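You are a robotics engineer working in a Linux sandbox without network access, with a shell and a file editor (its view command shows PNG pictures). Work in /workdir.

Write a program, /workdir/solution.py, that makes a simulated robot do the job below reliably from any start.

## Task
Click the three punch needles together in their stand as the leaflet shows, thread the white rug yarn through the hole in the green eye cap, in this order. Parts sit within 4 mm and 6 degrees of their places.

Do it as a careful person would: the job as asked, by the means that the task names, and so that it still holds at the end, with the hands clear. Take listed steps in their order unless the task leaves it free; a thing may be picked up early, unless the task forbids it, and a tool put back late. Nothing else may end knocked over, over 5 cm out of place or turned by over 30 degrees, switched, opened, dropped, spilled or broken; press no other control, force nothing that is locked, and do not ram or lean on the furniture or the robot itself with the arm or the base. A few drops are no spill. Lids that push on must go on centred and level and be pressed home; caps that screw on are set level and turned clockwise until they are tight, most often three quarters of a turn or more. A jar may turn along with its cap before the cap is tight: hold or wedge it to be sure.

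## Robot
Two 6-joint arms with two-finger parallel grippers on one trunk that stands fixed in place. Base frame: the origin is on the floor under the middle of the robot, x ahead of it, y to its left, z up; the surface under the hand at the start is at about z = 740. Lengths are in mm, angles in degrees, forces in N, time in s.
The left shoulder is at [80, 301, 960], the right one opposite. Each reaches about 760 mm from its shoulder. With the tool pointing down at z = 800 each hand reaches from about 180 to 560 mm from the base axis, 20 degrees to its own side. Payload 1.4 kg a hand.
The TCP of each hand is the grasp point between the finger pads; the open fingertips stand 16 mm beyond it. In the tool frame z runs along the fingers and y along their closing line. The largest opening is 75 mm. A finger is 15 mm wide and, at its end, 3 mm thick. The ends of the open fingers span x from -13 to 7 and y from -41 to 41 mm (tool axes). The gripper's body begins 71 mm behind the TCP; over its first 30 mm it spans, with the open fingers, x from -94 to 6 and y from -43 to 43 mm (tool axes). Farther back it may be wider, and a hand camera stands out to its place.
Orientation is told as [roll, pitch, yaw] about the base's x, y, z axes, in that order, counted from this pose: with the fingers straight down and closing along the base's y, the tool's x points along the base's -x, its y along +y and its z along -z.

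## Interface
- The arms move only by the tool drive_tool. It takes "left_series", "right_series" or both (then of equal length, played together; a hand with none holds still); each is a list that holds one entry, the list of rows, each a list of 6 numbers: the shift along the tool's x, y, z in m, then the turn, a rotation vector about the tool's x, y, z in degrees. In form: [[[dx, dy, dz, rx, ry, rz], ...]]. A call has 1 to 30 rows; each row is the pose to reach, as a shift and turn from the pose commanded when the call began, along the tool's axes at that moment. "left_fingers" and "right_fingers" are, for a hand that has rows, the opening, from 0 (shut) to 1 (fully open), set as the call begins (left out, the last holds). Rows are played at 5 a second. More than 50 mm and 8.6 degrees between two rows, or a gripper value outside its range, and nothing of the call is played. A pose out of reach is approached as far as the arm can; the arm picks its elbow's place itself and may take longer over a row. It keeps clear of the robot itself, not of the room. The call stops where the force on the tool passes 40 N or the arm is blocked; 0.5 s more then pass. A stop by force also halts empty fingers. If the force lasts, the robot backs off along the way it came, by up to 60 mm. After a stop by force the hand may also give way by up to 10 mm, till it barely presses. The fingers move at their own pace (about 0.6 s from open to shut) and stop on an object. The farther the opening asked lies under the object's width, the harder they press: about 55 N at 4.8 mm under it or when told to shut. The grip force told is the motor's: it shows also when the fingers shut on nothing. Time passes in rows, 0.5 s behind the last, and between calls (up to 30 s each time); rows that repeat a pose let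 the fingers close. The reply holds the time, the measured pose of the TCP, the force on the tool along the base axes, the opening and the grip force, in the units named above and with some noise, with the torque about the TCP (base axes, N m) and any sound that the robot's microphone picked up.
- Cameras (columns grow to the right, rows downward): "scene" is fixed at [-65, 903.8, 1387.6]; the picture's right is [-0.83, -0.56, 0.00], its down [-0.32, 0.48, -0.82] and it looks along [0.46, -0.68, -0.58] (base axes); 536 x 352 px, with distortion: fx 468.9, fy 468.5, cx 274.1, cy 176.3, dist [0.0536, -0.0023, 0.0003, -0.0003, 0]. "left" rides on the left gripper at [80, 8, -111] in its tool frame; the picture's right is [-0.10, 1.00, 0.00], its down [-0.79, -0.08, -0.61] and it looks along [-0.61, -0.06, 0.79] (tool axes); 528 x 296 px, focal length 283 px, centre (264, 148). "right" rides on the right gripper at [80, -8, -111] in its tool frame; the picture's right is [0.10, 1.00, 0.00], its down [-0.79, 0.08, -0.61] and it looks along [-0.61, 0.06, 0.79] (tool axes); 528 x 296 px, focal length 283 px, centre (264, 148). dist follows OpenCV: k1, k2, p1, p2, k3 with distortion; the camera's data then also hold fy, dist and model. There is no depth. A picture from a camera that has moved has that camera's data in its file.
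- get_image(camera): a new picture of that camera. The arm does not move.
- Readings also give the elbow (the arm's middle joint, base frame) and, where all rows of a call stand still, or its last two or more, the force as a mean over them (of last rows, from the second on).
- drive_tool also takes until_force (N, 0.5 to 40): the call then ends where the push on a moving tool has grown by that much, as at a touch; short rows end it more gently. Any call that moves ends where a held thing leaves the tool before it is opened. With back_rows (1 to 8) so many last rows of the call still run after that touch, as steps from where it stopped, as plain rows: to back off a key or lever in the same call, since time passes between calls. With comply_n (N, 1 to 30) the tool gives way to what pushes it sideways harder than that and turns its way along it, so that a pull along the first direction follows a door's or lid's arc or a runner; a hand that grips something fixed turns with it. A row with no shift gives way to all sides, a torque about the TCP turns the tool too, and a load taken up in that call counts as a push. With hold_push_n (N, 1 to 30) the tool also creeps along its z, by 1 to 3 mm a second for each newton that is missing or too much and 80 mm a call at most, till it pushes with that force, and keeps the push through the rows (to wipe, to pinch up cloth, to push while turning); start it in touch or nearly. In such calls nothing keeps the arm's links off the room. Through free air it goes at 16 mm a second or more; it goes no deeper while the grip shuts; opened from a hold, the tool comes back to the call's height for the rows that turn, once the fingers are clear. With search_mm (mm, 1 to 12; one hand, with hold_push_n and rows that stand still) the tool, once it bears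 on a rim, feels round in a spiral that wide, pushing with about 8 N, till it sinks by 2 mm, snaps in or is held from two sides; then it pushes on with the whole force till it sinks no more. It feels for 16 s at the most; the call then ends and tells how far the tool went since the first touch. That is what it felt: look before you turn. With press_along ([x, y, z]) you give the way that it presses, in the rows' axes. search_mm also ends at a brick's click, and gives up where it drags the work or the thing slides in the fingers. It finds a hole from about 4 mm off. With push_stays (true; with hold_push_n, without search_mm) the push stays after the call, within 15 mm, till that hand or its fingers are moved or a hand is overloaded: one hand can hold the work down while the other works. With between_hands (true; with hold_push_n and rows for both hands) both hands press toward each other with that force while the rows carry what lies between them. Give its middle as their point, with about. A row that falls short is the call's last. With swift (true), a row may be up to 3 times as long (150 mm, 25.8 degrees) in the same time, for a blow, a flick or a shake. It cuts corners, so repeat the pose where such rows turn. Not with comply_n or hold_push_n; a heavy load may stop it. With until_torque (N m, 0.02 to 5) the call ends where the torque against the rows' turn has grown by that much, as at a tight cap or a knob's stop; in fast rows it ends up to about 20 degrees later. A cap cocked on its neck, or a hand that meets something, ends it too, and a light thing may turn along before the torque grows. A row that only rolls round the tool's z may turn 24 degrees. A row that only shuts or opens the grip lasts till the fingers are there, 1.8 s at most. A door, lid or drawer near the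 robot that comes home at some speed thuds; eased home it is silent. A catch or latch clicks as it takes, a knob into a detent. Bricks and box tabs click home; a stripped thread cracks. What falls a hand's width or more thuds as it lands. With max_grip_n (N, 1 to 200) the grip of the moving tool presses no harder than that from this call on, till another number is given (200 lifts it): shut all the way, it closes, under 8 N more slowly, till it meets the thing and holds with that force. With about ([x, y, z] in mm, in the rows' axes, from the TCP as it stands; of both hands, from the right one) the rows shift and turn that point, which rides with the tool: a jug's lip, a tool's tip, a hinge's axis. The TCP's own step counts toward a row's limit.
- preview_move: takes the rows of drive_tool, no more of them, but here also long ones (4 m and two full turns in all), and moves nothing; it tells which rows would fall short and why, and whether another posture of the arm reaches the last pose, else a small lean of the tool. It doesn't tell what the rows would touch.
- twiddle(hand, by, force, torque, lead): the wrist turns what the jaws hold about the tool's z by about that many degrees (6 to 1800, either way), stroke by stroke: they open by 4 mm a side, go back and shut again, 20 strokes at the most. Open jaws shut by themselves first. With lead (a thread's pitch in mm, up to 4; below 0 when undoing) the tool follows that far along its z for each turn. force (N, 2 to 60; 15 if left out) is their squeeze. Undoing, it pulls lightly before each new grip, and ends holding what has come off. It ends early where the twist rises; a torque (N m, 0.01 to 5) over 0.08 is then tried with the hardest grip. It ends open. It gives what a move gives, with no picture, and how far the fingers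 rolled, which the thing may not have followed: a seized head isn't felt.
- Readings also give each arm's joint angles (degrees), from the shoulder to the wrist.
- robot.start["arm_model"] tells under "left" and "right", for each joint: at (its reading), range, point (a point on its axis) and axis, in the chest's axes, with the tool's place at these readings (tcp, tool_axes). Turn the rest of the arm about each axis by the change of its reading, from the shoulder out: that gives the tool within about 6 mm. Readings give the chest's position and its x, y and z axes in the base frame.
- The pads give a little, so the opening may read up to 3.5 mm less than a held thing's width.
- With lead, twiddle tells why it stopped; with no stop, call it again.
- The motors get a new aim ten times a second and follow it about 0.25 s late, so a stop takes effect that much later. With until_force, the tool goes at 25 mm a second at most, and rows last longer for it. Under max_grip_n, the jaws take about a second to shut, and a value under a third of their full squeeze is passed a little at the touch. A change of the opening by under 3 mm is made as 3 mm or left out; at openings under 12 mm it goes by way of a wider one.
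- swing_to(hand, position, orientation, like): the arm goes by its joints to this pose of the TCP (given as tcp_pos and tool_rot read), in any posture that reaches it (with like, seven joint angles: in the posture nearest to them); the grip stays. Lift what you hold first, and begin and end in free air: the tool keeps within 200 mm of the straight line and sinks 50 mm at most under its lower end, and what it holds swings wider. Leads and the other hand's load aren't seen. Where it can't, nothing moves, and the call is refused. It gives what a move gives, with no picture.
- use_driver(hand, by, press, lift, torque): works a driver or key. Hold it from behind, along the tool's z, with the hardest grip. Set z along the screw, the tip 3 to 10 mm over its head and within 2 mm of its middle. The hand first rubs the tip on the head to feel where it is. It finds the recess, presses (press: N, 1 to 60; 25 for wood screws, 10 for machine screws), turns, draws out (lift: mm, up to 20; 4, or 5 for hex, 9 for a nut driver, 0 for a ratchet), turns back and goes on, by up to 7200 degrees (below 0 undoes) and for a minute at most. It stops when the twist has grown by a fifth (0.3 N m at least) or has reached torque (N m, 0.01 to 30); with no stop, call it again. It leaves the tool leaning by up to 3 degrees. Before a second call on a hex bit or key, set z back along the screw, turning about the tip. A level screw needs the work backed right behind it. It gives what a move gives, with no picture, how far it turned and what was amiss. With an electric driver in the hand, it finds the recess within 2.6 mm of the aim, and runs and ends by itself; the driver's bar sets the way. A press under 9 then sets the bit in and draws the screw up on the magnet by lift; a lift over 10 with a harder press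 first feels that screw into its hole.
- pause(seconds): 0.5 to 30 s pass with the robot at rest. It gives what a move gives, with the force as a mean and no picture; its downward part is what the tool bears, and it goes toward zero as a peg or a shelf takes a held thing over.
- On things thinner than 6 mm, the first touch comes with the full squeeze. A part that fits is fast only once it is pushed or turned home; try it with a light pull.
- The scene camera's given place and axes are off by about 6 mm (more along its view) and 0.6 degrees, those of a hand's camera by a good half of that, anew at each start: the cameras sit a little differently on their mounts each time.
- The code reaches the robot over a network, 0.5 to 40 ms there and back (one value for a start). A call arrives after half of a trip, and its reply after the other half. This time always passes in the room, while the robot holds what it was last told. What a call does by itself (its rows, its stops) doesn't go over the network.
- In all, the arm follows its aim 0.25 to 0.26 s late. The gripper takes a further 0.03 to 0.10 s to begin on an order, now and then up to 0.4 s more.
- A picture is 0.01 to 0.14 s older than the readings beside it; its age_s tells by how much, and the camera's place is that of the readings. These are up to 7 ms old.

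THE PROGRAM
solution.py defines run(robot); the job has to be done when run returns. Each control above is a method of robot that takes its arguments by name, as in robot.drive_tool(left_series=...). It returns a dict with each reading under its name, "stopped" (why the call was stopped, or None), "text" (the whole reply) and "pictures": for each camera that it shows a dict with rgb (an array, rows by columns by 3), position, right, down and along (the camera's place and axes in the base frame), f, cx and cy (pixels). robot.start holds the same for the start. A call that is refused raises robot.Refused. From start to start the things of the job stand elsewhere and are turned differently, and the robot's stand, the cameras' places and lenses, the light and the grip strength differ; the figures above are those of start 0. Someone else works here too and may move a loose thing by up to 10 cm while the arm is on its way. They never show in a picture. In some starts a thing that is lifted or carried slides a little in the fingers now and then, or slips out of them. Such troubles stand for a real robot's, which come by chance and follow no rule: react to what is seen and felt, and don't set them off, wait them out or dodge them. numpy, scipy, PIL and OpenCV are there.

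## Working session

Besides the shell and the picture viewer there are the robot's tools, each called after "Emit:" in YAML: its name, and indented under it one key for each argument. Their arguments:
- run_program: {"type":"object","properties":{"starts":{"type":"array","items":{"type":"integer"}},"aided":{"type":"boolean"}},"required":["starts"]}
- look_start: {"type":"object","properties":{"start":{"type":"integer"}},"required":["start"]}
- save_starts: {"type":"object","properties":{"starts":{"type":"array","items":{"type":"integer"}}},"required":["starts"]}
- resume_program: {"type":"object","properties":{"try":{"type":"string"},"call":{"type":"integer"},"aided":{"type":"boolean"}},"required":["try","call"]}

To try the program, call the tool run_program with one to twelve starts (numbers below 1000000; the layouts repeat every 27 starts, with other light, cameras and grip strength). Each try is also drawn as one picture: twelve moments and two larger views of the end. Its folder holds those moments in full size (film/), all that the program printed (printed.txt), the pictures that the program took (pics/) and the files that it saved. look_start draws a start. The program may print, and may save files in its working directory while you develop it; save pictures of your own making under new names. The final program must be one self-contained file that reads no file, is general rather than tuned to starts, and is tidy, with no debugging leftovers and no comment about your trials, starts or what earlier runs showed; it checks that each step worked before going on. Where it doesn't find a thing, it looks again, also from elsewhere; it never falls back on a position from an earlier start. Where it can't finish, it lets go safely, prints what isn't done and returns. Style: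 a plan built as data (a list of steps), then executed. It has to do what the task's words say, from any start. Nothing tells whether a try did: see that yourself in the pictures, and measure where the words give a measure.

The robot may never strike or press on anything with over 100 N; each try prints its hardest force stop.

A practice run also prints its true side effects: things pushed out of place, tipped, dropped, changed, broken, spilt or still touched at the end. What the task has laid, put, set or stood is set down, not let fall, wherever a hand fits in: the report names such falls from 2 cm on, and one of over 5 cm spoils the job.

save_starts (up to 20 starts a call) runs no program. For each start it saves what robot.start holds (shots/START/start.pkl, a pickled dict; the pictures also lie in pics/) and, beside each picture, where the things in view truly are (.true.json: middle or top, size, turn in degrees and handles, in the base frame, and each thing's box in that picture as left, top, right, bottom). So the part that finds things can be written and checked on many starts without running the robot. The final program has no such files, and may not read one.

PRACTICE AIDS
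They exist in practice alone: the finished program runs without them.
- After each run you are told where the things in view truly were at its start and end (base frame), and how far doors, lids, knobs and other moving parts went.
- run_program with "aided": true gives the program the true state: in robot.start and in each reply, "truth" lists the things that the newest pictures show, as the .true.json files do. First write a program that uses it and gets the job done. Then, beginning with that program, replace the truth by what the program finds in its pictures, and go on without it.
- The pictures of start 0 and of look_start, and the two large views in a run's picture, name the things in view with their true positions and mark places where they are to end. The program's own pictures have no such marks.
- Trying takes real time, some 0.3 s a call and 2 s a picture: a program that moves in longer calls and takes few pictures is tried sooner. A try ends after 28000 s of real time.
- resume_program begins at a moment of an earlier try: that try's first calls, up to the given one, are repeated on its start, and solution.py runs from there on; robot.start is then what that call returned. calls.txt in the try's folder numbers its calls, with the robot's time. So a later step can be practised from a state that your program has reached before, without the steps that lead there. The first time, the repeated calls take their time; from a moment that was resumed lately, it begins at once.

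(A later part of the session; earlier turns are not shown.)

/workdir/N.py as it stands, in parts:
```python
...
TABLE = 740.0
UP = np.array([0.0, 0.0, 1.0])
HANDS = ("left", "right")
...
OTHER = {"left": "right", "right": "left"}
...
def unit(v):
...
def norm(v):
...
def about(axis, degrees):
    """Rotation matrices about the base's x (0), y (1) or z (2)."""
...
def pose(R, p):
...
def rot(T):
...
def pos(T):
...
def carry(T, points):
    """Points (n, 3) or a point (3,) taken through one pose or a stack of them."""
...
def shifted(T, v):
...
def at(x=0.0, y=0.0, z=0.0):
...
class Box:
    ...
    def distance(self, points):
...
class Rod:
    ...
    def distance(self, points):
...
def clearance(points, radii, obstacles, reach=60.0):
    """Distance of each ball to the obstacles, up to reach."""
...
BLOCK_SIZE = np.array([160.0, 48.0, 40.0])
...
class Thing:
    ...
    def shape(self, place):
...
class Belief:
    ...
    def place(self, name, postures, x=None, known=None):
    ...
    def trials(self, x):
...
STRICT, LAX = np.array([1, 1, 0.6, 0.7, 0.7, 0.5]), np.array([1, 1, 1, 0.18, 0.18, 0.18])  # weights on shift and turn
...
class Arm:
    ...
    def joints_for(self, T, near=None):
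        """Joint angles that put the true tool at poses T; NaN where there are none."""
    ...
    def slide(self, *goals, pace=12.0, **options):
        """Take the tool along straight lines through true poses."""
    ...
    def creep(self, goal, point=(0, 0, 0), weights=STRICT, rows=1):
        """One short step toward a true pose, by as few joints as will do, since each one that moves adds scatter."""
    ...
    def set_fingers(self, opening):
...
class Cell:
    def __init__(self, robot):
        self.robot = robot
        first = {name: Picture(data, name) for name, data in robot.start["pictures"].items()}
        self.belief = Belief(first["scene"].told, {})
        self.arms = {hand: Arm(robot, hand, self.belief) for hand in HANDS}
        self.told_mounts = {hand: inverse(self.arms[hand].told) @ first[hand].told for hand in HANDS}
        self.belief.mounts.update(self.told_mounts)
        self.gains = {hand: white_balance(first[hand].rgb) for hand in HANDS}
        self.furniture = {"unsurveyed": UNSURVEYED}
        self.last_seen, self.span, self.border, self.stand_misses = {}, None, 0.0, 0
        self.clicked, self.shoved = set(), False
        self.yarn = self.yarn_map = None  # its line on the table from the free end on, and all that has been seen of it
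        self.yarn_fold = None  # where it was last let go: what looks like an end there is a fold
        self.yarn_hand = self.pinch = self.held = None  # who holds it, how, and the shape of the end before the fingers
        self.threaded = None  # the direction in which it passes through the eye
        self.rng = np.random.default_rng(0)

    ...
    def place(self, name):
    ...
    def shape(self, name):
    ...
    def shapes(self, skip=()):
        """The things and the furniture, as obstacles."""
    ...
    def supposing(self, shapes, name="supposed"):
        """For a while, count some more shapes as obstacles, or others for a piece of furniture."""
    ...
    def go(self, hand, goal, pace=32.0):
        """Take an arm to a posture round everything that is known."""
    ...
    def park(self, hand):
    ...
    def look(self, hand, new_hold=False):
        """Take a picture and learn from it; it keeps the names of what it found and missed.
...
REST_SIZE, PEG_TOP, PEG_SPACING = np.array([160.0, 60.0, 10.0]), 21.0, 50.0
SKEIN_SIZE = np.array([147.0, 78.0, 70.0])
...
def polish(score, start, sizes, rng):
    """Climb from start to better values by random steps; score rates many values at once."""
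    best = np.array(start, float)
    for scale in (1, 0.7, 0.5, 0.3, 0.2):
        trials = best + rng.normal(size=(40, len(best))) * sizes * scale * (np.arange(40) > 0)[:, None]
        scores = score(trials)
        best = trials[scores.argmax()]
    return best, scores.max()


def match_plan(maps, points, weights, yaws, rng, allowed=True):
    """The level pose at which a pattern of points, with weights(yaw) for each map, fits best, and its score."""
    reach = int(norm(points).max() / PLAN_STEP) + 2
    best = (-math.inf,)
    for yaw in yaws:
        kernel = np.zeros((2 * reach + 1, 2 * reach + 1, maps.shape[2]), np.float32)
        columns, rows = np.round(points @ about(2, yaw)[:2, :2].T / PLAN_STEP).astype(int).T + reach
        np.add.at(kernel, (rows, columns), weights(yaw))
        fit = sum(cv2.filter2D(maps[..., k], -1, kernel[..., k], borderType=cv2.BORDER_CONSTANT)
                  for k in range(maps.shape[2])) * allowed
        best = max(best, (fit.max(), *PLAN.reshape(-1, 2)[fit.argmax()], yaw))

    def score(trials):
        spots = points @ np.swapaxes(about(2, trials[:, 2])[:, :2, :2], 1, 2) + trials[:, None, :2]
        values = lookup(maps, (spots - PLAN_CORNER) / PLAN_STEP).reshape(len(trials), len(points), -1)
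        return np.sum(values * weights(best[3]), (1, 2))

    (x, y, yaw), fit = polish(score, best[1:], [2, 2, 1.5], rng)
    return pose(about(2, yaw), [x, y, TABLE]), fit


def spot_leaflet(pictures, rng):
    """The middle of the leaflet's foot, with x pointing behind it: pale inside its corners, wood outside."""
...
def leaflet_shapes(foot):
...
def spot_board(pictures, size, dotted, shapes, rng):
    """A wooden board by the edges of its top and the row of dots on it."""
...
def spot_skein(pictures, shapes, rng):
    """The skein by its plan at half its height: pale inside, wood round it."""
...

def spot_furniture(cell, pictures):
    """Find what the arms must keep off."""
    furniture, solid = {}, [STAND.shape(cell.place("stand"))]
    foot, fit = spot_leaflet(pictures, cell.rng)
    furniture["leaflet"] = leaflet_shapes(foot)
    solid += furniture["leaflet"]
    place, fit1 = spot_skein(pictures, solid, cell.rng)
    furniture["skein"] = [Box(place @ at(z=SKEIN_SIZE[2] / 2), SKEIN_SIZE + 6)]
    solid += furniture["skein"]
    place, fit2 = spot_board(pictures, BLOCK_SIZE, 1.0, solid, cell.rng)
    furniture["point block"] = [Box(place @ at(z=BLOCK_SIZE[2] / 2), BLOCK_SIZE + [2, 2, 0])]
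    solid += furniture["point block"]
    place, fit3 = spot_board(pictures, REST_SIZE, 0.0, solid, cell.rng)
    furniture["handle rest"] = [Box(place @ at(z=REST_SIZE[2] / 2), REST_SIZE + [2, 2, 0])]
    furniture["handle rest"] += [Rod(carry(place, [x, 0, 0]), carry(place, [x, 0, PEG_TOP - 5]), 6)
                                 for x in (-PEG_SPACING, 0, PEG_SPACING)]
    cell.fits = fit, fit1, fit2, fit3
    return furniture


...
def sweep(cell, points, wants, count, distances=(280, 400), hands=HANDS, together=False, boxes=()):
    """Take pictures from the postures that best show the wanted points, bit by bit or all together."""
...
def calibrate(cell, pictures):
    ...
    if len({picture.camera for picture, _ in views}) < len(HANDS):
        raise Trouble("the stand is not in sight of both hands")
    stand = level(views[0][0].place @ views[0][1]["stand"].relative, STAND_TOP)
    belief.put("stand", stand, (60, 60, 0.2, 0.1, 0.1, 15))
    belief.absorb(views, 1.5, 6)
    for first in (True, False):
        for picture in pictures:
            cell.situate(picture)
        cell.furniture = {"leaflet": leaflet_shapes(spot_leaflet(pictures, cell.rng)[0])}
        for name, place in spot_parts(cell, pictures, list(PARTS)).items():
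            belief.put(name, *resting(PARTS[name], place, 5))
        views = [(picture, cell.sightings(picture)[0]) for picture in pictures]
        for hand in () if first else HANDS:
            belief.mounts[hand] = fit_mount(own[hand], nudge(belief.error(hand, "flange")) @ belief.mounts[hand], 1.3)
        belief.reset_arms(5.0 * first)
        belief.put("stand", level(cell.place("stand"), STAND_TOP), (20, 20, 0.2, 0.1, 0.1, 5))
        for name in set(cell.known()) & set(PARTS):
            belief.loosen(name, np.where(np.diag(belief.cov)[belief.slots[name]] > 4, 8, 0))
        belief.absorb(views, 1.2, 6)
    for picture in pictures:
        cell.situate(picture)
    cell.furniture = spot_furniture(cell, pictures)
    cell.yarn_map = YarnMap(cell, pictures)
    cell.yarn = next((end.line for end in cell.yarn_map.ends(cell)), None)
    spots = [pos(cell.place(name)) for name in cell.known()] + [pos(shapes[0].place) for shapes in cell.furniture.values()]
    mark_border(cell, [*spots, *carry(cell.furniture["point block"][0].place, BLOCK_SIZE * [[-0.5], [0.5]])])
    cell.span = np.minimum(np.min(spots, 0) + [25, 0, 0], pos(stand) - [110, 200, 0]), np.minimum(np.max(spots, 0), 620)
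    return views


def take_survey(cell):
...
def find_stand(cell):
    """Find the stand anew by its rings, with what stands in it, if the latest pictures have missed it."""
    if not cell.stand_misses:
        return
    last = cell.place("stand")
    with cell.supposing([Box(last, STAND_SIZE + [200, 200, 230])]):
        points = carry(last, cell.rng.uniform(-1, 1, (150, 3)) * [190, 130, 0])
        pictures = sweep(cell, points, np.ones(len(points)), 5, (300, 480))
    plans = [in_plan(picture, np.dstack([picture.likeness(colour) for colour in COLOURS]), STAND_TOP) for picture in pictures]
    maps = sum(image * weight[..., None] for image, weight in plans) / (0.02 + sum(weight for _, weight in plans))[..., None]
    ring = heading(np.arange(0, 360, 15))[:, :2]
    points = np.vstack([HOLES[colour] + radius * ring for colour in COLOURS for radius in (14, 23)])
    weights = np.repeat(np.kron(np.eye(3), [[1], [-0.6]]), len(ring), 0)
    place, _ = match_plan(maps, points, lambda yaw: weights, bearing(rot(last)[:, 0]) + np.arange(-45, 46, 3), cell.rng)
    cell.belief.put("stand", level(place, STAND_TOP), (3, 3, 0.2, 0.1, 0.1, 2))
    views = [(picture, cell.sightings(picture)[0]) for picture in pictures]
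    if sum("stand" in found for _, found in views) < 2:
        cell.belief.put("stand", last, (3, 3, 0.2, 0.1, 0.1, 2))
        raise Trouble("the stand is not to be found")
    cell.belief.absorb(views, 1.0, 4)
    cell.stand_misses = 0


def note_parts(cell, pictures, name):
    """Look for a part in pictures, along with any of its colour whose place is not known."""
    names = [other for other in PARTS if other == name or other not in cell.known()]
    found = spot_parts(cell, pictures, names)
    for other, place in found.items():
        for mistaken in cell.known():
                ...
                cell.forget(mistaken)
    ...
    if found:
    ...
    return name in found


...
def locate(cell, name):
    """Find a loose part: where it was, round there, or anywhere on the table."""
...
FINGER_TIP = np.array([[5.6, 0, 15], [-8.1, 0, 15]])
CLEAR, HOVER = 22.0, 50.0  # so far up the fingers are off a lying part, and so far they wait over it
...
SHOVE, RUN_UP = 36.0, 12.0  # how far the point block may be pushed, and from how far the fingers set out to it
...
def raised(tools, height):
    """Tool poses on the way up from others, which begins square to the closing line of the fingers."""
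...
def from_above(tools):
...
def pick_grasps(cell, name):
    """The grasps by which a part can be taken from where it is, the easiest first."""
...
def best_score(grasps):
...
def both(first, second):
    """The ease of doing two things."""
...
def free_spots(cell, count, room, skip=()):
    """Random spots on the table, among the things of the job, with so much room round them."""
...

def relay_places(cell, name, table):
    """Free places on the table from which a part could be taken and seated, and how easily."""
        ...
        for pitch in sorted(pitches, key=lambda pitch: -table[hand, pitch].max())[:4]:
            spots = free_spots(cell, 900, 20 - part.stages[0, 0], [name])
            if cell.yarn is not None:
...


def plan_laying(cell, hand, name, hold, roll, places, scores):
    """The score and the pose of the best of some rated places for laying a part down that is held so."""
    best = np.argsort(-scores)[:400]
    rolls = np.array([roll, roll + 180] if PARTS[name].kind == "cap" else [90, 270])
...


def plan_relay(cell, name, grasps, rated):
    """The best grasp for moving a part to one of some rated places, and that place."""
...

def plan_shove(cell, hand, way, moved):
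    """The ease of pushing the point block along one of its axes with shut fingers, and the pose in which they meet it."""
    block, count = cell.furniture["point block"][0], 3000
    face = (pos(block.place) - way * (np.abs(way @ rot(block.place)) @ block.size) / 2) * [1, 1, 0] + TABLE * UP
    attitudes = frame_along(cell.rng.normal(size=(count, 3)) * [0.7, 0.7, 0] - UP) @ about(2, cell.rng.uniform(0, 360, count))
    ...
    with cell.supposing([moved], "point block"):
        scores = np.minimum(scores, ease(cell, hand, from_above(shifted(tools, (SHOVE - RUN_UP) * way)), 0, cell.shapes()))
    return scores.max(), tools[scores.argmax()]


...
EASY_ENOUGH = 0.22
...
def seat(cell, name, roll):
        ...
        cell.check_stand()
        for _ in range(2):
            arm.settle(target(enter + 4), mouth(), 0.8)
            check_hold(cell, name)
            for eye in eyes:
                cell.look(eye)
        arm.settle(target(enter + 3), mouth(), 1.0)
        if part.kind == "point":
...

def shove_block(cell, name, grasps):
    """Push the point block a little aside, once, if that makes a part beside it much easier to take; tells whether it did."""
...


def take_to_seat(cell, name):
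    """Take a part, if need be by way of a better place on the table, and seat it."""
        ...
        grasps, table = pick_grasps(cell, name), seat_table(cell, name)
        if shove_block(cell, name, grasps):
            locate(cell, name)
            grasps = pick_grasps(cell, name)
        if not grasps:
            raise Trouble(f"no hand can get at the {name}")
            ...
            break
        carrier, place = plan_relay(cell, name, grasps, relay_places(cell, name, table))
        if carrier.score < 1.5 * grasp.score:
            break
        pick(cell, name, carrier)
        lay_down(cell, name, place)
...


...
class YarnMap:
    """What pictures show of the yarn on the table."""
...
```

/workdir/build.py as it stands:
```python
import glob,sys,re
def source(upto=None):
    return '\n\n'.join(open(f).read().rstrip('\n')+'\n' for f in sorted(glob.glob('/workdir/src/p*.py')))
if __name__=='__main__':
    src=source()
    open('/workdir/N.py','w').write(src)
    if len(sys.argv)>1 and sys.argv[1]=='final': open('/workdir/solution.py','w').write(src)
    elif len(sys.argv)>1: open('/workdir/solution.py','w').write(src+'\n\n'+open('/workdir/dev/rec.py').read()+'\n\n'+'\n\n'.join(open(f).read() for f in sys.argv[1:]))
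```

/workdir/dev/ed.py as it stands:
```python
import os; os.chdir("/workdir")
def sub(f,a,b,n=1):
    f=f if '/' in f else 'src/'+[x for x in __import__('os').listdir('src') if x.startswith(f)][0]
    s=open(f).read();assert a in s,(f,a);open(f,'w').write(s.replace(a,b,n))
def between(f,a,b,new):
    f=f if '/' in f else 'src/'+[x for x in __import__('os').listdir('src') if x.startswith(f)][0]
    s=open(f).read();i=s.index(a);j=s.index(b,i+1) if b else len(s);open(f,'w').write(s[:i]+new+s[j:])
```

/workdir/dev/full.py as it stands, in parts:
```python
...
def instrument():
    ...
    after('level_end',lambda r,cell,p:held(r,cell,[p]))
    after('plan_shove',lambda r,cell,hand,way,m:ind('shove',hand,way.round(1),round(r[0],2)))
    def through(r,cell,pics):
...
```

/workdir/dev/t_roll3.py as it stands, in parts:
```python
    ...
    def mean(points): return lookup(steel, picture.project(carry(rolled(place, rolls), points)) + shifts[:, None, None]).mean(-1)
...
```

```bash
cd /workdir && export OMP_NUM_THREADS=1 OPENBLAS_NUM_THREADS=1 && cat > /tmp/e.py <<'EOF'
import sys; sys.path.insert(0,'/workdir/dev')
from ed import *
between('p8_a','def spot_furniture(cell, pictures):',None,'''def spot_block(pictures, shapes, rng):
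    return Box(spot_board(pictures, BLOCK_SIZE, 1.0, shapes, rng) @ at(z=BLOCK_SIZE[2] / 2), BLOCK_SIZE + [2, 2, 0])


def spot_furniture(cell, pictures):
    """Find what the arms must keep off."""
    leaflet = leaflet_shapes(spot_leaflet(pictures, cell.rng))
    solid = [cell.shape("stand"), *leaflet]
    skein = Box(spot_skein(pictures, solid, cell.rng) @ at(z=SKEIN_SIZE[2] / 2), SKEIN_SIZE + 6)
    block = spot_block(pictures, [*solid, skein], cell.rng)
    rest = spot_board(pictures, REST_SIZE, 0.0, [*solid, skein, block], cell.rng)
    pegs = [Rod(carry(rest, [x, 0, 0]), carry(rest, [x, 0, PEG_TOP - 5]), 6) for x in (-PEG_SPACING, 0, PEG_SPACING)]
    return {"leaflet": leaflet, "skein": [skein], "point block": [block],
            "handle rest": [Box(rest @ at(z=REST_SIZE[2] / 2), REST_SIZE + [2, 2, 0]), *pegs]}
''')
sub('p8_a','''        scores = score(trials)
        best = trials[scores.argmax()]
    return best, scores.max()''','''        best = trials[score(trials).argmax()]
    return best''')
sub('p8_a','''for each map, fits best, and its score."""''','''for each map, fits best."""''')
sub('p8_a','''    (x, y, yaw), fit = polish(score, best[1:], [2, 2, 1.5], rng)
    return pose(about(2, yaw), [x, y, TABLE]), fit''','''    x, y, yaw = polish(score, best[1:], [2, 2, 1.5], rng)
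    return pose(about(2, yaw), [x, y, TABLE])''')
sub('p8_s','spot_leaflet(pictures, cell.rng)[0]','spot_leaflet(pictures, cell.rng)')
sub('p8_s','place, _ = match_plan(maps','place = match_plan(maps')
sub('p8_s',''', 620)
    return views
''',''', 620)
''')
sub('p8_s','''    cell.yarn_map = YarnMap(cell, pictures)
''','''    cell.block_home = pos(cell.furniture["point block"][0].place)
    cell.yarn_map = YarnMap(cell, pictures)
''')
sub('p8_s','''def note_parts(cell, pictures, name):''','''def find_block(cell):
    """Find the point block anew near where it is believed to be."""
    last = cell.furniture["point block"][0]
    points = carry(last.place, cell.rng.uniform(-1, 1, (80, 3)) * [95, 50, 0] + last.size[2] / 2 * UP)
    pictures = sweep(cell, points, np.ones(len(points)), 4, (240, 400), together=True)
    block = spot_block(pictures, [cell.shape("stand"), *cell.furniture["skein"], *cell.furniture["leaflet"]], cell.rng)
    if norm(pos(block.place) - pos(last.place)) < 40:
        cell.furniture["point block"] = [block]


def note_parts(cell, pictures, name):''')
sub('p7','''        self.clicked, self.shoved = set(), False
''','''        self.clicked, self.block_home = set(), None
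''')
sub('p9','''def plan_shove(cell, hand, way, moved):
    """The ease of pushing the point block along one of its axes with shut fingers, and the pose in which they meet it."""
    block, count = cell.furniture["point block"][0], 3000
''','''def plan_shove(cell, hand, moved):
    """The ease of pushing the point block along one of its axes with shut fingers, and the pose in which they meet it."""
    block, count = cell.furniture["point block"][0], 3000
    way = unit(push := pos(moved.place) - pos(block.place))
''')
sub('p9','from_above(shifted(tools, (SHOVE - RUN_UP) * way))','from_above(shifted(tools, push - RUN_UP * way))')
between('pa','def shove_block(cell, name, grasps):','def take_to_seat','''def block_places(cell):
    """Free places to which the point block may be pushed without getting far from where it stood."""
    block = cell.furniture["point block"][0]
    corners = np.array(list(itertools.product(np.linspace(-0.5, 0.5, 25), np.linspace(-0.5, 0.5, 7), [-0.3]))) * block.size
    for way in np.vstack([rot(block.place).T[:2], -rot(block.place).T[:2]]):
        push = min(SHOVE, SHOVE - (pos(block.place) - cell.block_home) @ way)
        moved = Box(shifted(block.place, push * way), block.size)
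        spots = carry(moved.place, corners)
        if (push > 12 and norm(pos(moved.place) - cell.block_home) < SHOVE + 3
                and clearance(spots[block.distance(spots) > 4], 0, cell.shapes(["point block"])).min() > 0):
            yield moved


def shove_block(cell, name, grasps):
    """Push the point block a little aside, if that makes a part beside it much easier to take; tells whether it did."""
    block, spot, present, offers = cell.furniture["point block"][0], pos(cell.place(name)), best_score(grasps), []
    if present > 0.15 or block.distance(spot) > 140 or spot[2] > TABLE + 30:
        return False
    for moved in block_places(cell):
        with cell.supposing([moved], "point block"):
            later = best_score(pick_grasps(cell, name))
        offers += [(*plan_shove(cell, hand, moved), later, hand, moved) for hand in HANDS if later > 2 * present]
    offers = [offer for offer in offers if offer[0] > 0.05]
    if not offers:
        return False
    _, tool, _, hand, moved = max(offers, key=lambda offer: both(2 * offer[0], offer[2]))
    arm, push = cell.arms[hand], pos(moved.place) - pos(block.place)
    cell.park(OTHER[hand])
    arm.set_fingers(0)
    cell.go(hand, arm.joints_for(raised(shifted(tool, -RUN_UP * unit(push)), HOVER)))
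    cell.look(hand)
    arm.slide(*from_above(shifted(tool, -RUN_UP * unit(push)))[1::-1])
    cell.furniture["point block"] = [moved]
    arm.slide(shifted(tool, push), free=False, pace=4)
    for _ in range(3):
        arm.creep(shifted(tool, push), FINGER_TIP.mean(0), LAX, 4)
    arm.slide(*from_above(shifted(tool, push - RUN_UP * unit(push))))
    find_block(cell)
    return True


''')
sub('pa','''        if shove_block(cell, name, grasps):
            locate(cell, name)
            grasps = pick_grasps(cell, name)
''','''        for _ in range(2):
            if not shove_block(cell, name, grasps):
                break
            locate(cell, name)
            grasps = pick_grasps(cell, name)
''')
EOF
python3 /tmp/e.py && python3 build.py && sed -i "s/after('plan_shove',lambda r,cell,hand,way,m:ind('shove',hand,way.round(1),round(r\[0\],2)))/after('plan_shove',lambda r,cell,hand,m:ind('shove',hand,(pos(m.place)-cell.block_home).round(),round(r[0],2)));after('find_block',lambda r,cell:ind('block',(pos(cell.furniture['point block'][0].place)-cell.block_home).round(),truth_of(cell,'point block')))/" dev/full.py && grep -n "find_block" dev/full.py | cut -c1-80; grep -n "shoved\|fits" src/*.py dev/full.py | cut -c1-140; grep -v checkpoint runs/038_start40/log.txt | sed -n '36,60p;165,232p' | cut -c1-150
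```

```text
29:    after('plan_shove',lambda r,cell,hand,m:ind('shove',hand,(pos(m.place)-ce
src/p8_a_furniture.py:67:    """The level pose at which a pattern of points, with weights(yaw) for each map, fits best."""
src/p8_survey.py:192:            fits = [(*fit, part) for part in PARTS.values() if part.colour == colour
src/p8_survey.py:194:            for gain, seen_area, guess, part in fits:
src/p8_survey.py:195:                if part.name in names and gain > max(0.75 * max(fit[0] for fit in fits), 0.12 * seen_area):
src/pb_yarn.py:80:    fits = plain_evidence(picture, stretch[12])(stretch + shifts[:, None]).mean(-1)
src/pb_yarn.py:81:    return line + shifts[np.argmax(fits / (1 + norm(shifts) / 30) - 0.1 * shifts.any(-1))]
dev/full.py:44:        cal(cell,pics);log('known',len(cell.known()),'missing',set(THINGS)-set(cell.known()),'furniture',list(cell.furniture)
      look 23 l found 2 missed [] green point: 66/72 moved 0.4 err [4.3 0.2 0.1] tilt 90/90 yaw 140 z 748
      fingers l 75.0 -> 75.0 f [ 5.5  3.9 -3.2]
      look 24 l found 2 missed [] green point: 58/70 moved 0.1 err [4.4 0.2 0.1] tilt 90/90 yaw 140 z 748
      >note_parts green point [call 67]
  >shove_block green point [call 67]
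   direct left 115 270.0 0.0
  >pick green point left p115 r270 s0.03 w15.5 o24 d6 k0 [call 67]
    >close_on green point left p115 r270 s0.03 w15.5 o24 d6 k0 [call 67]
      fingers l 23.5 -> 23.2 f [ 4.4  2.6 -1.3]
      look 25 l found 1 missed [] green point: 63/67 moved 0.1 err [4.4 0.4 0.1] tilt 90/90 yaw 140 z 748
      look 26 l found 1 missed [] green point: 62/66 moved 0.0 err [4.5 0.4 0.1] tilt 90/90 yaw 140 z 748
      fingers l 0 -> 14.4 f [ 0.3 -0.   2.7]
    look 27 l found 1 missed [] green point: 40/43 moved 1.1 err [3.7 1.9 1. ] tilt 92/90 yaw 139 z 794
  >lay_down green point [call 82]
    look 28 l found 2 missed [] green point: 22/45 moved 0.9 err [4.4 0.5 1.3] tilt 90/88 yaw 113 z 796
    fingers l 23.5 -> 23.6 f [-1.3 -0.9  1.2]
  >locate green point [call 90]
    >confirm_part green point [call 90]
      fingers l 75.0 -> 74.8 f [-2.5 -1.7  0.5]
      look 29 l found 2 missed [] green point: 68/74 moved 0.3 err [4.9 1.7 0.1] tilt 90/90 yaw 112 z 748
      fingers l 75.0 -> 74.8 f [-4.4 -2.   0.8]
      look 30 l found 4 missed [] green point: 60/76 moved 0.2 err [5.3 1.9 0.2] tilt 91/90 yaw 112 z 748
      >note_parts green point [call 95]
  >shove_block green point [call 95]
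   direct left 115 270.0 0.0
      look 77 l found 1 missed [] red point: 59/64 moved 0.1 err [ 4.4 -1.9  0.7] tilt 90/90 yaw 143 z 748
      fingers l 75.0 -> 74.4 f [0.7 0.4 1.3]
      look 78 l found 1 missed [] red point: 56/68 moved 0.0 err [ 4.4 -1.9  0.7] tilt 90/90 yaw 143 z 748
      >note_parts red point [call 267]
  >shove_block red point [call 267]
   direct left 124 270.0 0.0
  >pick red point left p124 r270 s0.03 w15.5 o24 d6 k0 [call 267]
    >close_on red point left p124 r270 s0.03 w15.5 o24 d6 k0 [call 267]
      fingers l 23.5 -> 23.2 f [-0.5  0.6  1.5]
      look 79 l found 1 missed [] red point: 58/62 moved 0.1 err [ 4.4 -1.6  0.1] tilt 90/90 yaw 143 z 748
      look 80 l found 1 missed [] red point: 58/62 moved 0.1 err [ 4.3 -1.6  0.1] tilt 90/90 yaw 143 z 748
      fingers l 0 -> 14.4 f [-1.2 -0.8  4. ]
    look 81 l found 1 missed [] red point: 37/39 moved 0.8 err [ 3.7 -0.7  1.3] tilt 91/90 yaw 144 z 793
  >lay_down red point [call 278]
    look 82 l found 2 missed [] red point: 25/35 moved 1.2 err [ 3.4 -1.6  0.9] tilt 90/89 yaw 81 z 797
    fingers l 23.5 -> 23.4 f [0.6 0.3 1.1]
  >locate red point [call 285]
    >confirm_part red point [call 285]
      fingers l 75.0 -> 74.8 f [-2.6 -0.3  0.8]
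      look 83 l found 2 missed [] red point: 57/64 moved 1.2 err [ 4.  -1.2  0.1] tilt 90/90 yaw 82 z 748
      fingers l 75.0 -> 74.8 f [-5.  -0.2 -0.1]
      look 84 l found 2 missed [] red point: 63/66 moved 0.2 err [ 4.  -1.   0.2] tilt 91/90 yaw 82 z 748
      >note_parts red point [call 290]
  >shove_block red point [call 290]
   direct left 124 270.0 0.0
  >pick red point left p124 r270 s0.03 w15.5 o24 d6 k0 [call 290]
    >close_on red point left p124 r270 s0.03 w15.5 o24 d6 k0 [call 290]
      fingers l 23.5 -> 23.6 f [-2.   0.4  0.6]
      look 85 l found 2 missed [] red point: 50/62 moved 0.5 err [ 4.6 -1.2  0.2] tilt 91/90 yaw 82 z 748
      look 86 l found 2 missed [] red point: 51/55 moved 0.0 err [ 4.7 -1.3  0.2] tilt 91/90 yaw 82 z 748
      fingers l 0 -> 14.4 f [2.  1.2 2.4]
    look 87 l found 2 missed [] red point: 32/39 moved 0.8 err [ 3.4 -1.1  1.2] tilt 92/90 yaw 81 z 794
  >lay_down red point [call 302]
    look 88 l found 2 missed [] red point: 37/42 moved 0.8 err [ 2.8 -1.4  1.1] tilt 90/88 yaw 91 z 795
    fingers l 23.5 -> 23.4 f [-1.3 -0.8  1.2]
  >locate red point [call 311]
    >confirm_part red point [call 311]
      fingers l 75.0 -> 74.8 f [-4.8 -0.3  0.8]
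      look 89 l found 2 missed [] red point: 60/66 moved 0.7 err [ 3.3 -0.6  0.1] tilt 90/90 yaw 92 z 748
      fingers l 75.0 -> 74.8 f [-11.7  -1.5  -0.3]
      look 90 l found 2 missed [] red point: 50/63 moved 0.3 err [ 3.7 -0.5  0.2] tilt 91/90 yaw 92 z 748
      >note_parts red point [call 316]
  >shove_block red point [call 316]
   direct left 124 270.0 0.0
  TROUBLE no hand can both take and seat the red point
PRINT Could not put the red point in its place: no hand can both take and seat the red point
>recover [call 316]
>check_support red point [call 319]
>set_in_place red point [call 319]
  >locate red point [call 319]
    >confirm_part red point [call 319]
      fingers l 75.0 -> 74.8 f [-5.2  0.1 -0.2]
      look 91 l found 2 missed [] red point: 56/65 moved 0.1 err [ 3.6 -0.5  0.2] tilt 91/90 yaw 92 z 748
      fingers l 75.0 -> 74.8 f [0.3 0.1 0.9]
      look 92 l found 2 missed [] red point: 64/66 moved 0.2 err [ 3.6 -0.3  0.2] tilt 91/90 yaw 92 z 748
      >note_parts red point [call 323]
  >shove_block red point [call 323]
   direct left 124 270.0 0.0
  >pick red point left p124 r270 s0.19 w15.5 o24 d6 k0 [call 323]
    >close_on red point left p124 r270 s0.19 w15.5 o24 d6 k0 [call 323]
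      fingers l 23.5 -> 23.8 f [-2.3  0.9  1.4]
      look 93 l found 2 missed [] red point: 52/62 moved 0.8 err [ 4.5 -0.5  0.1] tilt 90/90 yaw 92 z 748
      look 94 l found 2 missed [] red point: 21/31 moved 0.0 err [ 4.5 -0.5  0.1] tilt 90/90 yaw 92 z 748
      fingers l 0 -> 14.4 f [1.5 1.3 2.7]
    look 95 l found 2 missed [] red point: 39/43 moved 0.6 err [ 4.3 -1.   0.4] tilt 89/90 yaw 91 z 794
  >lay_down red point [call 334]
    look 96 l found 2 missed [] red point: 23/43 moved 2.4 err [2.1 1.8 0.3] tilt 90/91 yaw -173 z 799
    fingers l 23.5 -> 23.4 f [0.1 0.1 0.8]
```

```bash
cd /workdir && cat > /tmp/e.py <<'EOF'
import sys; sys.path.insert(0,'/workdir/dev')
from ed import *
sub('p9','def relay_places(cell, name, table):','def relay_places(cell, name, table, count=900):')
sub('p9','free_spots(cell, 900, 20','free_spots(cell, count, 20')
sub('p9','best = np.argsort(-scores)[:400]','best = np.argsort(-scores)[:max(400, np.sum(scores > 0.1))]')
sub('pa','''        carrier, place = plan_relay(cell, name, grasps, relay_places(cell, name, table))
''','''        carrier, place = plan_relay(cell, name, grasps, relay_places(cell, name, table))
        if carrier.score < 0.5 * min(grasps[0].score, EASY_ENOUGH):
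            carrier, place = plan_relay(cell, name, grasps, relay_places(cell, name, table, 6000))
''')
EOF
python3 /tmp/e.py; for s in 47 51 37 52 35; do echo == $s; grep -n "PRINT\|^END" runs/038_start$s/log.txt | cut -c1-140; done
```

```text
== 47
690:PRINT Could not draw the yarn through the green eye: the green cap is not where it should be
833:PRINT Could not draw the yarn through the green eye: the yarn cannot be drawn far enough through the eye
915:END calls 1159 cpu 210 fails 2 left 0 []
== 51
661:PRINT Could not draw the yarn through the green eye: the yarn is not in the eye
847:PRINT Could not draw the yarn through the green eye: the stand is not where it was
873:END calls 1206 cpu 269 fails 2 left 8 ['take the end of the yarn']
== 37
135:PRINT Could not put the blue point in its place: the left arm cannot reach there
170:PRINT Could not put the blue point in its place: the blue point is not where it should be
648:PRINT Could not take the end of the yarn: the end of the yarn cannot be taken
832:END calls 1030 cpu 212 fails 3 left 0 []
== 52
162:PRINT Could not put the red point in its place: the left arm cannot reach there
738:PRINT Could not take the end of the yarn: the end of the yarn cannot be taken
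882:END calls 1160 cpu 153 fails 2 left 7 ['push the yarn into the green eye']
== 35
29:PRINT Could not look the table over: the right arm stopped short
57:PRINT Could not look the table over: the right arm stopped short
703:PRINT Could not push the yarn into the green eye: the yarn does not go into the eye
725:PRINT Could not take the end of the yarn: the end of the yarn cannot be taken
736:PRINT Could not take the end of the yarn: the end of the yarn cannot be taken
747:PRINT Could not take the end of the yarn: the end of the yarn cannot be taken
758:PRINT Could not take the end of the yarn: the end of the yarn cannot be taken
769:PRINT Could not take the end of the yarn: the end of the yarn cannot be taken
780:PRINT Could not take the end of the yarn: the end of the yarn cannot be taken
782:END calls 1045 cpu 160 fails 9 left 8 ['take the end of the yarn']
```

```bash
cd /workdir && sed -n '122,172p' runs/038_start37/log.txt | grep -v checkpoint | cut -c1-160; echo; sed -n '148,163p' runs/038_start52/log.txt | cut -c1-160; echo; sed -n '672,691p' runs/038_start47/log.txt | cut -c1-190; echo; sed -n '830,860p' runs/038_start51/log.txt | cut -c1-190
```

```text
      >note_parts blue point [call 166]
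  >shove_block blue point [call 166]
   direct left 55 270.0 1.2
  >pick blue point left p55 r270 s1.20 w15.5 o34 d6.1 k0.0 [call 166]
    >close_on blue point left p55 r270 s1.20 w15.5 o34 d6.1 k0.0 [call 166]
      fingers l 34 -> 33.6 f [ 1.9 -1.  -1.4]
      look 53 l found 3 missed [] blue point: 71/72 moved 0.4 err [0.2 0.6 0.4] tilt 90/90 yaw -2 z 748
      look 54 l found 2 missed [] blue point: 65/72 moved 0.1 err [0.2 0.7 0.3] tilt 90/90 yaw -2 z 748
      fingers l 0 -> 14.7 f [-0.6 -0.1  1.2]
    look 55 l found 3 missed [] blue point: 49/49 moved 1.0 err [ 0.8 -0.   0.4] tilt 93/92 yaw -4 z 799
  >seat blue point [call 179]
    TROUBLE the left arm cannot reach there
  TROUBLE the left arm cannot reach there
PRINT Could not put the blue point in its place: the left arm cannot reach there
>recover [call 179]
  >put_aside blue point [call 180]
    >lay_down blue point [call 180]
      look 56 l found 3 missed [] blue point: 49/49 moved 0.9 err [0.3 0.5 0.6] tilt 90/90 yaw -11 z 801
      fingers l 34 -> 33.6 f [ 0.2 -0.3  0.7]
>check_support blue point [call 188]
>set_in_place blue point [call 188]
  >locate blue point [call 188]
    >confirm_part blue point [call 188]
      fingers l 75.0 -> 74.5 f [-4.9  0.   0.7]
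      look 57 l found 3 missed [] blue point: 67/71 moved 6.5 err [0.9 0.9 0.3] tilt 90/90 yaw -10 z 748
      fingers l 75.0 -> 74.5 f [ 3.5 -0.3 -1. ]
      look 58 l found 3 missed [] blue point: 50/63 moved 0.0 err [0.8 0.9 0.3] tilt 90/90 yaw -10 z 748
      >note_parts blue point [call 193]
  >shove_block blue point [call 193]
   direct left 90 270.0 0.0
  >pick blue point left p-90 r90 s0.91 w15.5 o34 d6.1 k0.0 [call 193]
    >close_on blue point left p-90 r90 s0.91 w15.5 o34 d6.1 k0.0 [call 193]
      fingers l 34 -> 34.6 f [ 4.1 -0.4 -1. ]
      look 59 l found 1 missed ['blue point'] blue point: - moved 0.0 err [0.7 1.6 1.2] tilt 100/90 yaw -10 z 748
      >check_place blue point [call 196]
        fingers l 75.0 -> 74.5 f [-3.4 -1.2  0.5]
        look 60 l found 2 missed ['blue point'] blue point: - moved 0.1 err [0.7 1.7 1.1] tilt 100/90 yaw -10 z 748
        fingers l 75.0 -> 74.5 f [ 2.7  0.6 -0.6]
        look 61 l found 1 missed ['blue point', 'blue cap'] blue point: - moved 0.0 err [0.8 1.7 1.1] tilt 100/90 yaw -10 z 748
        fingers l 75.0 -> 74.5 f [-2.7 -2.   0.8]
        look 62 l found 2 missed ['blue point'] blue point: - moved 0.0 err [0.7 1.6 1.2] tilt 100/90 yaw -10 z 748
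        fingers l 75.0 -> 74.5 f [-5.6 -1.7 -0.4]
        look 63 l found 2 missed ['blue point'] blue point: - moved 0.1 err [0.8 1.6 1.2] tilt 100/90 yaw -10 z 748
        TROUBLE the blue point is not where it should be
      TROUBLE the blue point is not where it should be
    TROUBLE the blue point is not where it should be
  TROUBLE the blue point is not where it should be
PRINT Could not put the blue point in its place: the blue point is not where it should be
>recover [call 205]

      look 65 l found 2 missed [] red point: 67/68 moved 0.6 err [-0.1 -0.2  0.2] tilt 90/90 yaw -12 z 748
      >note_parts red point [call 215]
  >shove_block red point [call 215]
   direct left 60 270.0 1.2
  >pick red point left p60 r270 s1.20 w15.5 o34 d6.1 k0.0 [call 215]
    >close_on red point left p60 r270 s1.20 w15.5 o34 d6.1 k0.0 [call 215]
      fingers l 34 -> 34.3 f [ 0.4 -1.3  0.5]
      look 66 l found 3 missed [] red point: 67/68 moved 0.1 err [-0.3 -0.1  0.2] tilt 90/90 yaw -12 z 748
      look 67 l found 2 missed [] red point: 62/68 moved 0.0 err [-0.3 -0.2  0.3] tilt 90/90 yaw -12 z 748
      fingers l 0 -> 14.3 f [-2.7  0.   5.3]
    look 68 l found 3 missed [] red point: 41/45 moved 1.0 err [-0.3  0.2  0.7] tilt 90/91 yaw -12 z 798
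  >seat red point [call 229]
    TROUBLE the left arm cannot reach there
  TROUBLE the left arm cannot reach there
PRINT Could not put the red point in its place: the left arm cannot reach there
>recover [call 229]

    fingers l 75.0 -> 75.2 f [0.4 1.2 0.9]
    look 237 l found 0 missed ['stand', 'blue handle', 'green handle', 'blue cap', 'green cap'] red cap: - moved 0.0 err [-1.5  3.6 -0.5] tilt 0/0 yaw 21 z 896
    fingers l 75.0 -> 75.2 f [0.4 0.2 1.3]
    look 238 l found 3 missed ['blue handle', 'blue cap', 'green cap'] red cap: 39/40 moved 0.1 err [-1.5  3.5 -0.6] tilt 1/0 yaw 21 z 896
     through 239 None capyaw 172 tip [-7. -5. 15.]
     through 240 None capyaw 172 tip [-7. -5. 15.]
    >check_place green cap [call 928]
      fingers l 75.0 -> 75.2 f [1.1 0.4 1.2]
      look 241 l found 2 missed ['stand', 'blue handle', 'green handle', 'green cap'] green cap: - moved 0.0 err [ 1.2 -4.4 -0.3] tilt 0/0 yaw 172 z 896
      fingers l 75.0 -> 75.2 f [-1.5 -1.6  0.4]
      look 242 l found 0 missed ['green handle', 'green cap'] green cap: - moved 0.0 err [ 1.2 -4.4 -0.3] tilt 0/0 yaw 172 z 896
      fingers l 75.0 -> 75.2 f [ 2.7  2.  -0.1]
      look 243 l found 0 missed ['green handle', 'green cap'] green cap: - moved 0.0 err [ 1.2 -4.4 -0.3] tilt 0/0 yaw 172 z 896
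      fingers l 75.0 -> 75.2 f [-4.2 -4.9  0.1]
      look 244 l found 0 missed ['stand', 'green handle', 'green cap'] green cap: - moved 0.0 err [ 1.2 -4.4 -0.3] tilt 0/0 yaw 172 z 896
      TROUBLE the green cap is not where it should be
    TROUBLE the green cap is not where it should be
  TROUBLE the green cap is not where it should be
PRINT Could not draw the yarn through the green eye: the green cap is not where it should be
>recover [call 936]

    look 341 l found 0 missed ['stand', 'green handle', 'green cap'] green cap: - moved 0.0 err [ 3.5 -0.6 -0.7] tilt 0/0 yaw -82 z 896
    fingers l 75.0 -> 74.9 f [ 2.9 -3.2  0.3]
    look 342 l found 0 missed ['stand', 'blue handle', 'green handle', 'blue cap', 'green cap'] green cap: - moved 0.0 err [ 3.5 -0.6 -0.7] tilt 0/0 yaw -82 z 896
     through 343 None capyaw -82 tip [ -87.  -46. -154.]
     through 344 None capyaw -82 tip [ -87.  -46. -154.]
    >check_place green cap [call 1183]
      fingers l 75.0 -> 74.9 f [-0.2  0.6  1.2]
      look 345 l found 0 missed ['green handle', 'green cap'] green cap: - moved 0.0 err [ 3.5 -0.6 -0.7] tilt 0/0 yaw -82 z 896
      fingers l 75.0 -> 74.9 f [ 3.9 -0.5  1.1]
      look 346 l found 0 missed ['green handle', 'green cap'] green cap: - moved 0.0 err [ 3.5 -0.6 -0.7] tilt 0/0 yaw -82 z 896
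      fingers l 75.0 -> 74.9 f [-1.   2.8 -0.1]
      look 347 l found 0 missed ['green handle', 'green cap'] green cap: - moved 0.0 err [ 3.5 -0.6 -0.7] tilt 0/0 yaw -82 z 896
      fingers l 75.0 -> 74.9 f [ 2.2 -2.6 -0.5]
      look 348 l found 0 missed ['green handle', 'green cap'] green cap: - moved 0.0 err [ 3.5 -0.6 -0.7] tilt 0/0 yaw -82 z 896
      TROUBLE the stand is not where it was
    TROUBLE the stand is not where it was
  TROUBLE the stand is not where it was
PRINT Could not draw the yarn through the green eye: the stand is not where it was
>recover [call 1191]
>find_stand [call 1193]
  look 349 l found 2 missed ['stand', 'blue handle', 'green handle', 'blue cap', 'green cap'] green cap: - moved 0.0 err [ 3.5 -0.6 -0.7] tilt 0/0 yaw -82 z 896
  look 350 l found 2 missed ['stand', 'blue handle', 'green handle', 'blue cap', 'green cap'] green cap: - moved 0.0 err [ 3.5 -0.6 -0.7] tilt 0/0 yaw -82 z 896
  look 351 r found 0 missed ['stand', 'blue handle', 'green handle', 'green cap'] green cap: - moved 0.0 err [ 3.5 -0.6 -0.7] tilt 0/0 yaw -82 z 896
  look 352 r found 1 missed ['red handle', 'red cap', 'blue cap'] green cap: - moved 0.0 err [ 3.5 -0.6 -0.7] tilt 0/0 yaw -82 z 896
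  look 353 r found 2 missed ['stand', 'blue handle', 'green handle', 'blue cap', 'green cap'] green cap: - moved 0.0 err [ 3.5 -0.6 -0.7] tilt 0/0 yaw -82 z 896
Traceback (most recent call last):
  File "solution.py", line 3396, in run
    else: real_run(robot)
          ~~~~~~~~^^^^^^^
  File "solution.py", line 3213, in run
    execute(cell, plan)
```

```bash
cd /workdir && cat src/p5*.py; grep -n "look 2[23][0-9] \|>[a-z_]* " runs/038_start47/log.txt | sed -n '/look 22[0-9]/,/look 238/p' | cut -c1-170
```

```text
# ---------------------------------------------------------------- estimating where everything is

ARM_ERRORS = {  # mean and spread of what makes a tool lie off its reading
    "base": ((0, 0, -3, 0, -0.9, 0), (12, 5, 5, 0.5, 0.5, 0.5)),
    "zero": ((0, 0, 0, 0, 0, 0), (0.6, 0.6, 0.5, 2.6, 2, 2.6)),
    "bend": ((0, 0.03, 0.04, 0.4, 0.6, 0.07), (0.001, 0.03, 0.03, 0.25, 0.25, 0.1)),
    "flange": ((0.7, 0.1, -0.5, 0, 0.1, 0), (0.8, 0.6, 0.8, 0.25, 0.25, 0.2)),
    "stretch": ((-2, 0, 0, 0, 0, 0), (4, 0.01, 1.3, 0.01, 0.25, 0.01)),
    "drift": ((0, 0, 0, 0, 0, 0), (0.4, 0.4, 0.4, 0.08, 0.08, 0.08)),
}
SCENE_SPREAD = (8, 8, 12, 0.8, 0.8, 0.8)


class Belief:
    """One Gaussian over the errors of the arms and the scene camera and the places of the things."""

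    def __init__(self, scene_told, mounts):
        self.mean, self.cov = np.zeros(0), np.zeros((0, 0))
        self.slots, self.frames, self.mounts = {}, {}, mounts
        self.reset_arms()
        self.put("scene", scene_told, SCENE_SPREAD)

    def reset_arms(self, flange_doubt=0.0):
        for hand, (error, (mean, spread)) in itertools.product(HANDS, ARM_ERRORS.items()):
            self.renew((hand, error), spread, mean)
        for hand in HANDS:
            self.loosen((hand, "flange"), np.repeat([flange_doubt, 0], 3))

    def error(self, hand, kind, x=None):
        return (self.mean if x is None else x)[..., self.slots[hand, kind]]

    def renew(self, key, spread, mean=0.0):
        if key not in self.slots:
            self.slots[key] = slice(len(self.mean), len(self.mean) + 6)
            self.mean, self.cov = np.append(self.mean, np.zeros(6)), block_diag(self.cov, np.eye(6))
        slot = self.slots[key]
        self.mean[slot] = mean
        self.cov[slot, :] = self.cov[:, slot] = 0
        self.cov[slot, slot] = np.diag(np.square(spread))

    def put(self, name, relative, spread, parent=None):
        """Start afresh on a thing, at a pose in the frame of its parent: the base, a hand or a thing."""
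        self.frames[name] = parent, relative
        self.renew(name, spread)

    def loosen(self, key, spread):
        self.cov[self.slots[key], self.slots[key]] += np.diag(np.square(spread))

    def roll(self, name, degrees):
        """Turn the frame of a round thing about its own axis."""
        (parent, relative), slot, R = self.frames[name], self.slots[name], about(2, degrees)
        self.frames[name] = parent, relative @ pose(R, np.zeros(3))
        change = block_diag(R.T, R.T)
        self.mean[slot] = change @ self.mean[slot]
        self.cov[slot, :] = change @ self.cov[slot, :]
        self.cov[:, slot] = self.cov[:, slot] @ change.T

    def travel(self, hand, degrees):
        """An arm's local error fades as it moves on."""
        keep, slot = math.exp(-degrees / 60), self.slots[hand, "drift"]
        self.mean[slot] *= keep
        self.cov[slot, :] *= keep
        self.cov[:, slot] *= keep
        self.loosen((hand, "drift"), np.multiply(ARM_ERRORS["drift"][1], math.sqrt(1 - keep**2)))

    def tool(self, hand, q, x=None):
        """The true pose of a tool at joint angles q."""
        base, zero, bend, flange, stretch, drift = (self.error(hand, kind, x) for kind in ARM_ERRORS)
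        foot, plane = at(*arm_base(hand)), about(2, -SIDE[hand] * q[..., 0])
        bent = forward(hand, q + zero + bend * weight_torques(hand, q))
        tool = foot @ nudge(base) @ inverse(foot) @ bent @ nudge(flange + drift)
        stretch = stretch * np.exp((35 - np.maximum(q[..., 2:3], 28)) / 15)
        return pose(turn(spin(plane, stretch[..., 3:])) @ rot(tool), pos(tool) + spin(plane, stretch[..., :3]))

    def relative(self, name, x=None):
        return self.frames[name][1] @ nudge((self.mean if x is None else x)[..., self.slots[name]])

    def place(self, name, postures, x=None, known=None):
        known = {} if known is None else known
        if name not in known:
            if name in HANDS:
                known[name] = self.tool(name, postures[name], x)
            elif self.frames[name][0] is None:
                known[name] = self.relative(name, x)
            else:
                known[name] = self.place(self.frames[name][0], postures, x, known) @ self.relative(name, x)
        return known[name]

    def camera(self, picture, x=None, known=None):
        return self.place(picture.camera, picture.postures, x, known) @ self.mounts.get(picture.camera, np.eye(4))

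    def trials(self, x):
        return x + 1e-3 * np.vstack([np.zeros(len(x)), np.eye(len(x))])

    def spread_between(self, poses):
        """Covariance of a nudge of the first pose, given the poses of all trial states."""
        J = offset_of(poses[0], poses[1:]).T / 1e-3
        return J @ self.cov @ J.T

    def doubts(self, picture, names):
        """For each thing, the covariance of its pose as seen from the picture's camera."""
        x, known = self.trials(self.mean), {}
        back = inverse(self.camera(picture, x, known))
        return {name: self.spread_between(back @ self.place(name, picture.postures, x, known)) for name in names}

    def absorb(self, views, shake=0.3, rounds=2):
        """Take in pictures with their sightings; shake scales the error that each picture has on its own."""
        size, x = len(self.mean), self.mean.copy()
        prior = np.linalg.inv(self.cov)
        own = shake * np.array(ARM_ERRORS["drift"][1])
        shakes = np.zeros((len(views), 6))
        for turn_number in range(rounds):
            H, g, eliminated = prior.copy(), prior @ (self.mean - x), []
            for (picture, sightings), now in zip(views, shakes):
                trial, known = self.trials(np.concatenate([x, now])), {}
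                back = inverse(self.camera(picture, trial, known) @ nudge(trial[:, size:] * own))
                A, b = block_diag(np.zeros((size, size)), np.eye(6)), np.concatenate([np.zeros(size), -now])
                for name, sighting in sightings.items():
                    r = sighting.residuals(back @ self.place(name, picture.postures, trial, known))
                    J = (r[1:] - r[0]).T / 1e-3
                    weight = 1 / (1 + r[0] @ r[0] / 30) if turn_number > rounds // 2 - 1 else 1.0
                    A, b = A + weight * J.T @ J, b - weight * J.T @ r[0]
                solved = np.linalg.solve(A[size:, size:], np.column_stack([A[size:, :size], b[size:]]))
                H += A[:size, :size] - A[:size, size:] @ solved[:, :size]
                g += b[:size] - A[:size, size:] @ solved[:, size]
                eliminated.append(solved)
            step = np.linalg.solve(H, g)
            x += step
            shakes += [solved[:, size] - solved[:, :size] @ step for solved in eliminated]
        self.mean, self.cov = x, np.linalg.inv((H + H.T) / 2)
        for (picture, _), now in zip(views, shakes):
            picture.place = self.camera(picture) @ nudge(now * own)
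633:  look 220 r found 7 missed [] red cap: 36/37 moved 0.2 err [-0.3 -0.5 -0.5] tilt 0/0 yaw 18 z 896
635:  >leave_yarn [call 878]
636:    fingers l 8 -> 8.0 f [ 0.1 -0.2  0.2]
638:>draw_yarn [call 882]
639:  >hanging_end [call 882]
640:    fingers l 75.0 -> 75.2 f [-2.6 -1.  -0. ]
641:    look 222 l found 6 missed [] red cap: 32/32 moved 0.0 err [-0.4 -0.5 -0.5] tilt 0/0 yaw 18 z 896
642:    fingers l 75.0 -> 75.2 f [1.5 0.4 0.4]
643:    look 223 l found 5 missed [] red cap: 19/20 moved 0.1 err [-0.3 -0.5 -0.5] tilt 0/0 yaw 18 z 896
644:    fingers l 75.0 -> 75.2 f [0.1 1.  1.2]
645:    look 224 l found 5 missed [] red cap: - moved 0.0 err [-0.3 -0.5 -0.5] tilt 0/0 yaw 18 z 896
649:  fingers l 14.0 -> 13.6 f [-0.8  1.5  1.2]
650:  look 226 l found 4 missed ['blue handle'] red cap: - moved 0.0 err [-0.3 -0.5 -0.5] tilt 0/0 yaw 18 z 896
651:  look 227 l found 4 missed [] red cap: - moved 0.0 err [-0.3 -0.5 -0.5] tilt 0/0 yaw 18 z 896
652:  fingers l 0 -> 1.2 f [-0.9  0.   0.1]
654:  >leave_yarn [call 904]
655:    fingers l 8 -> 8.0 f [ 3.9  1.2 -2.6]
656:  >hanging_end [call 907]
657:    fingers l 75.0 -> 75.2 f [-2.  -0.6 -0.2]
658:    look 228 l found 2 missed ['stand', 'blue handle', 'blue cap', 'green cap'] red cap: 16/16 moved 0.1 err [-1.4  3.5 -0.5] tilt 0/0 yaw 21 z 896
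659:    fingers r 75.0 -> 74.4 f [-4.8 -7.5  1.9]
660:    look 229 r found 1 missed ['stand', 'blue handle', 'green handle', 'green cap'] red cap: - moved 0.0 err [-1.4  3.5 -0.5] tilt 0/0 yaw 21 z 896
661:    fingers l 75.0 -> 75.2 f [-3.5 -1.1 -1.1]
662:    look 230 l found 1 missed ['blue handle', 'red cap', 'blue cap', 'green cap'] red cap: - moved 0.0 err [-1.4  3.5 -0.5] tilt 0/0 yaw 21 z 896
664:    fingers l 75.0 -> 75.2 f [-0.7  0.4  1.6]
665:    look 232 l found 0 missed ['green handle', 'green cap'] red cap: - moved 0.0 err [-1.4  3.5 -0.5] tilt 0/0 yaw 21 z 896
666:    fingers l 75.0 -> 75.2 f [ 2.1 -1.3  1.3]
667:    look 233 l found 0 missed ['blue handle', 'green handle', 'blue cap', 'green cap'] red cap: - moved 0.0 err [-1.4  3.5 -0.5] tilt 0/0 yaw 21 z 896
670:    fingers l 75.0 -> 75.2 f [-4.  -1.2 -1.1]
671:    look 236 l found 2 missed ['stand', 'blue handle', 'green handle', 'blue cap', 'green cap'] red cap: 37/40 moved 0.1 err [-1.5  3.6 -0.5] tilt 0/0 yaw 21 z 896
672:    fingers l 75.0 -> 75.2 f [0.4 1.2 0.9]
673:    look 237 l found 0 missed ['stand', 'blue handle', 'green handle', 'blue cap', 'green cap'] red cap: - moved 0.0 err [-1.5  3.6 -0.5] tilt 0/0 yaw 21 z 896
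674:    fingers l 75.0 -> 75.2 f [0.4 0.2 1.3]
675:    look 238 l found 3 missed ['blue handle', 'blue cap', 'green cap'] red cap: 39/40 moved 0.1 err [-1.5  3.5 -0.6] tilt 1/0 yaw 21 z 896
```

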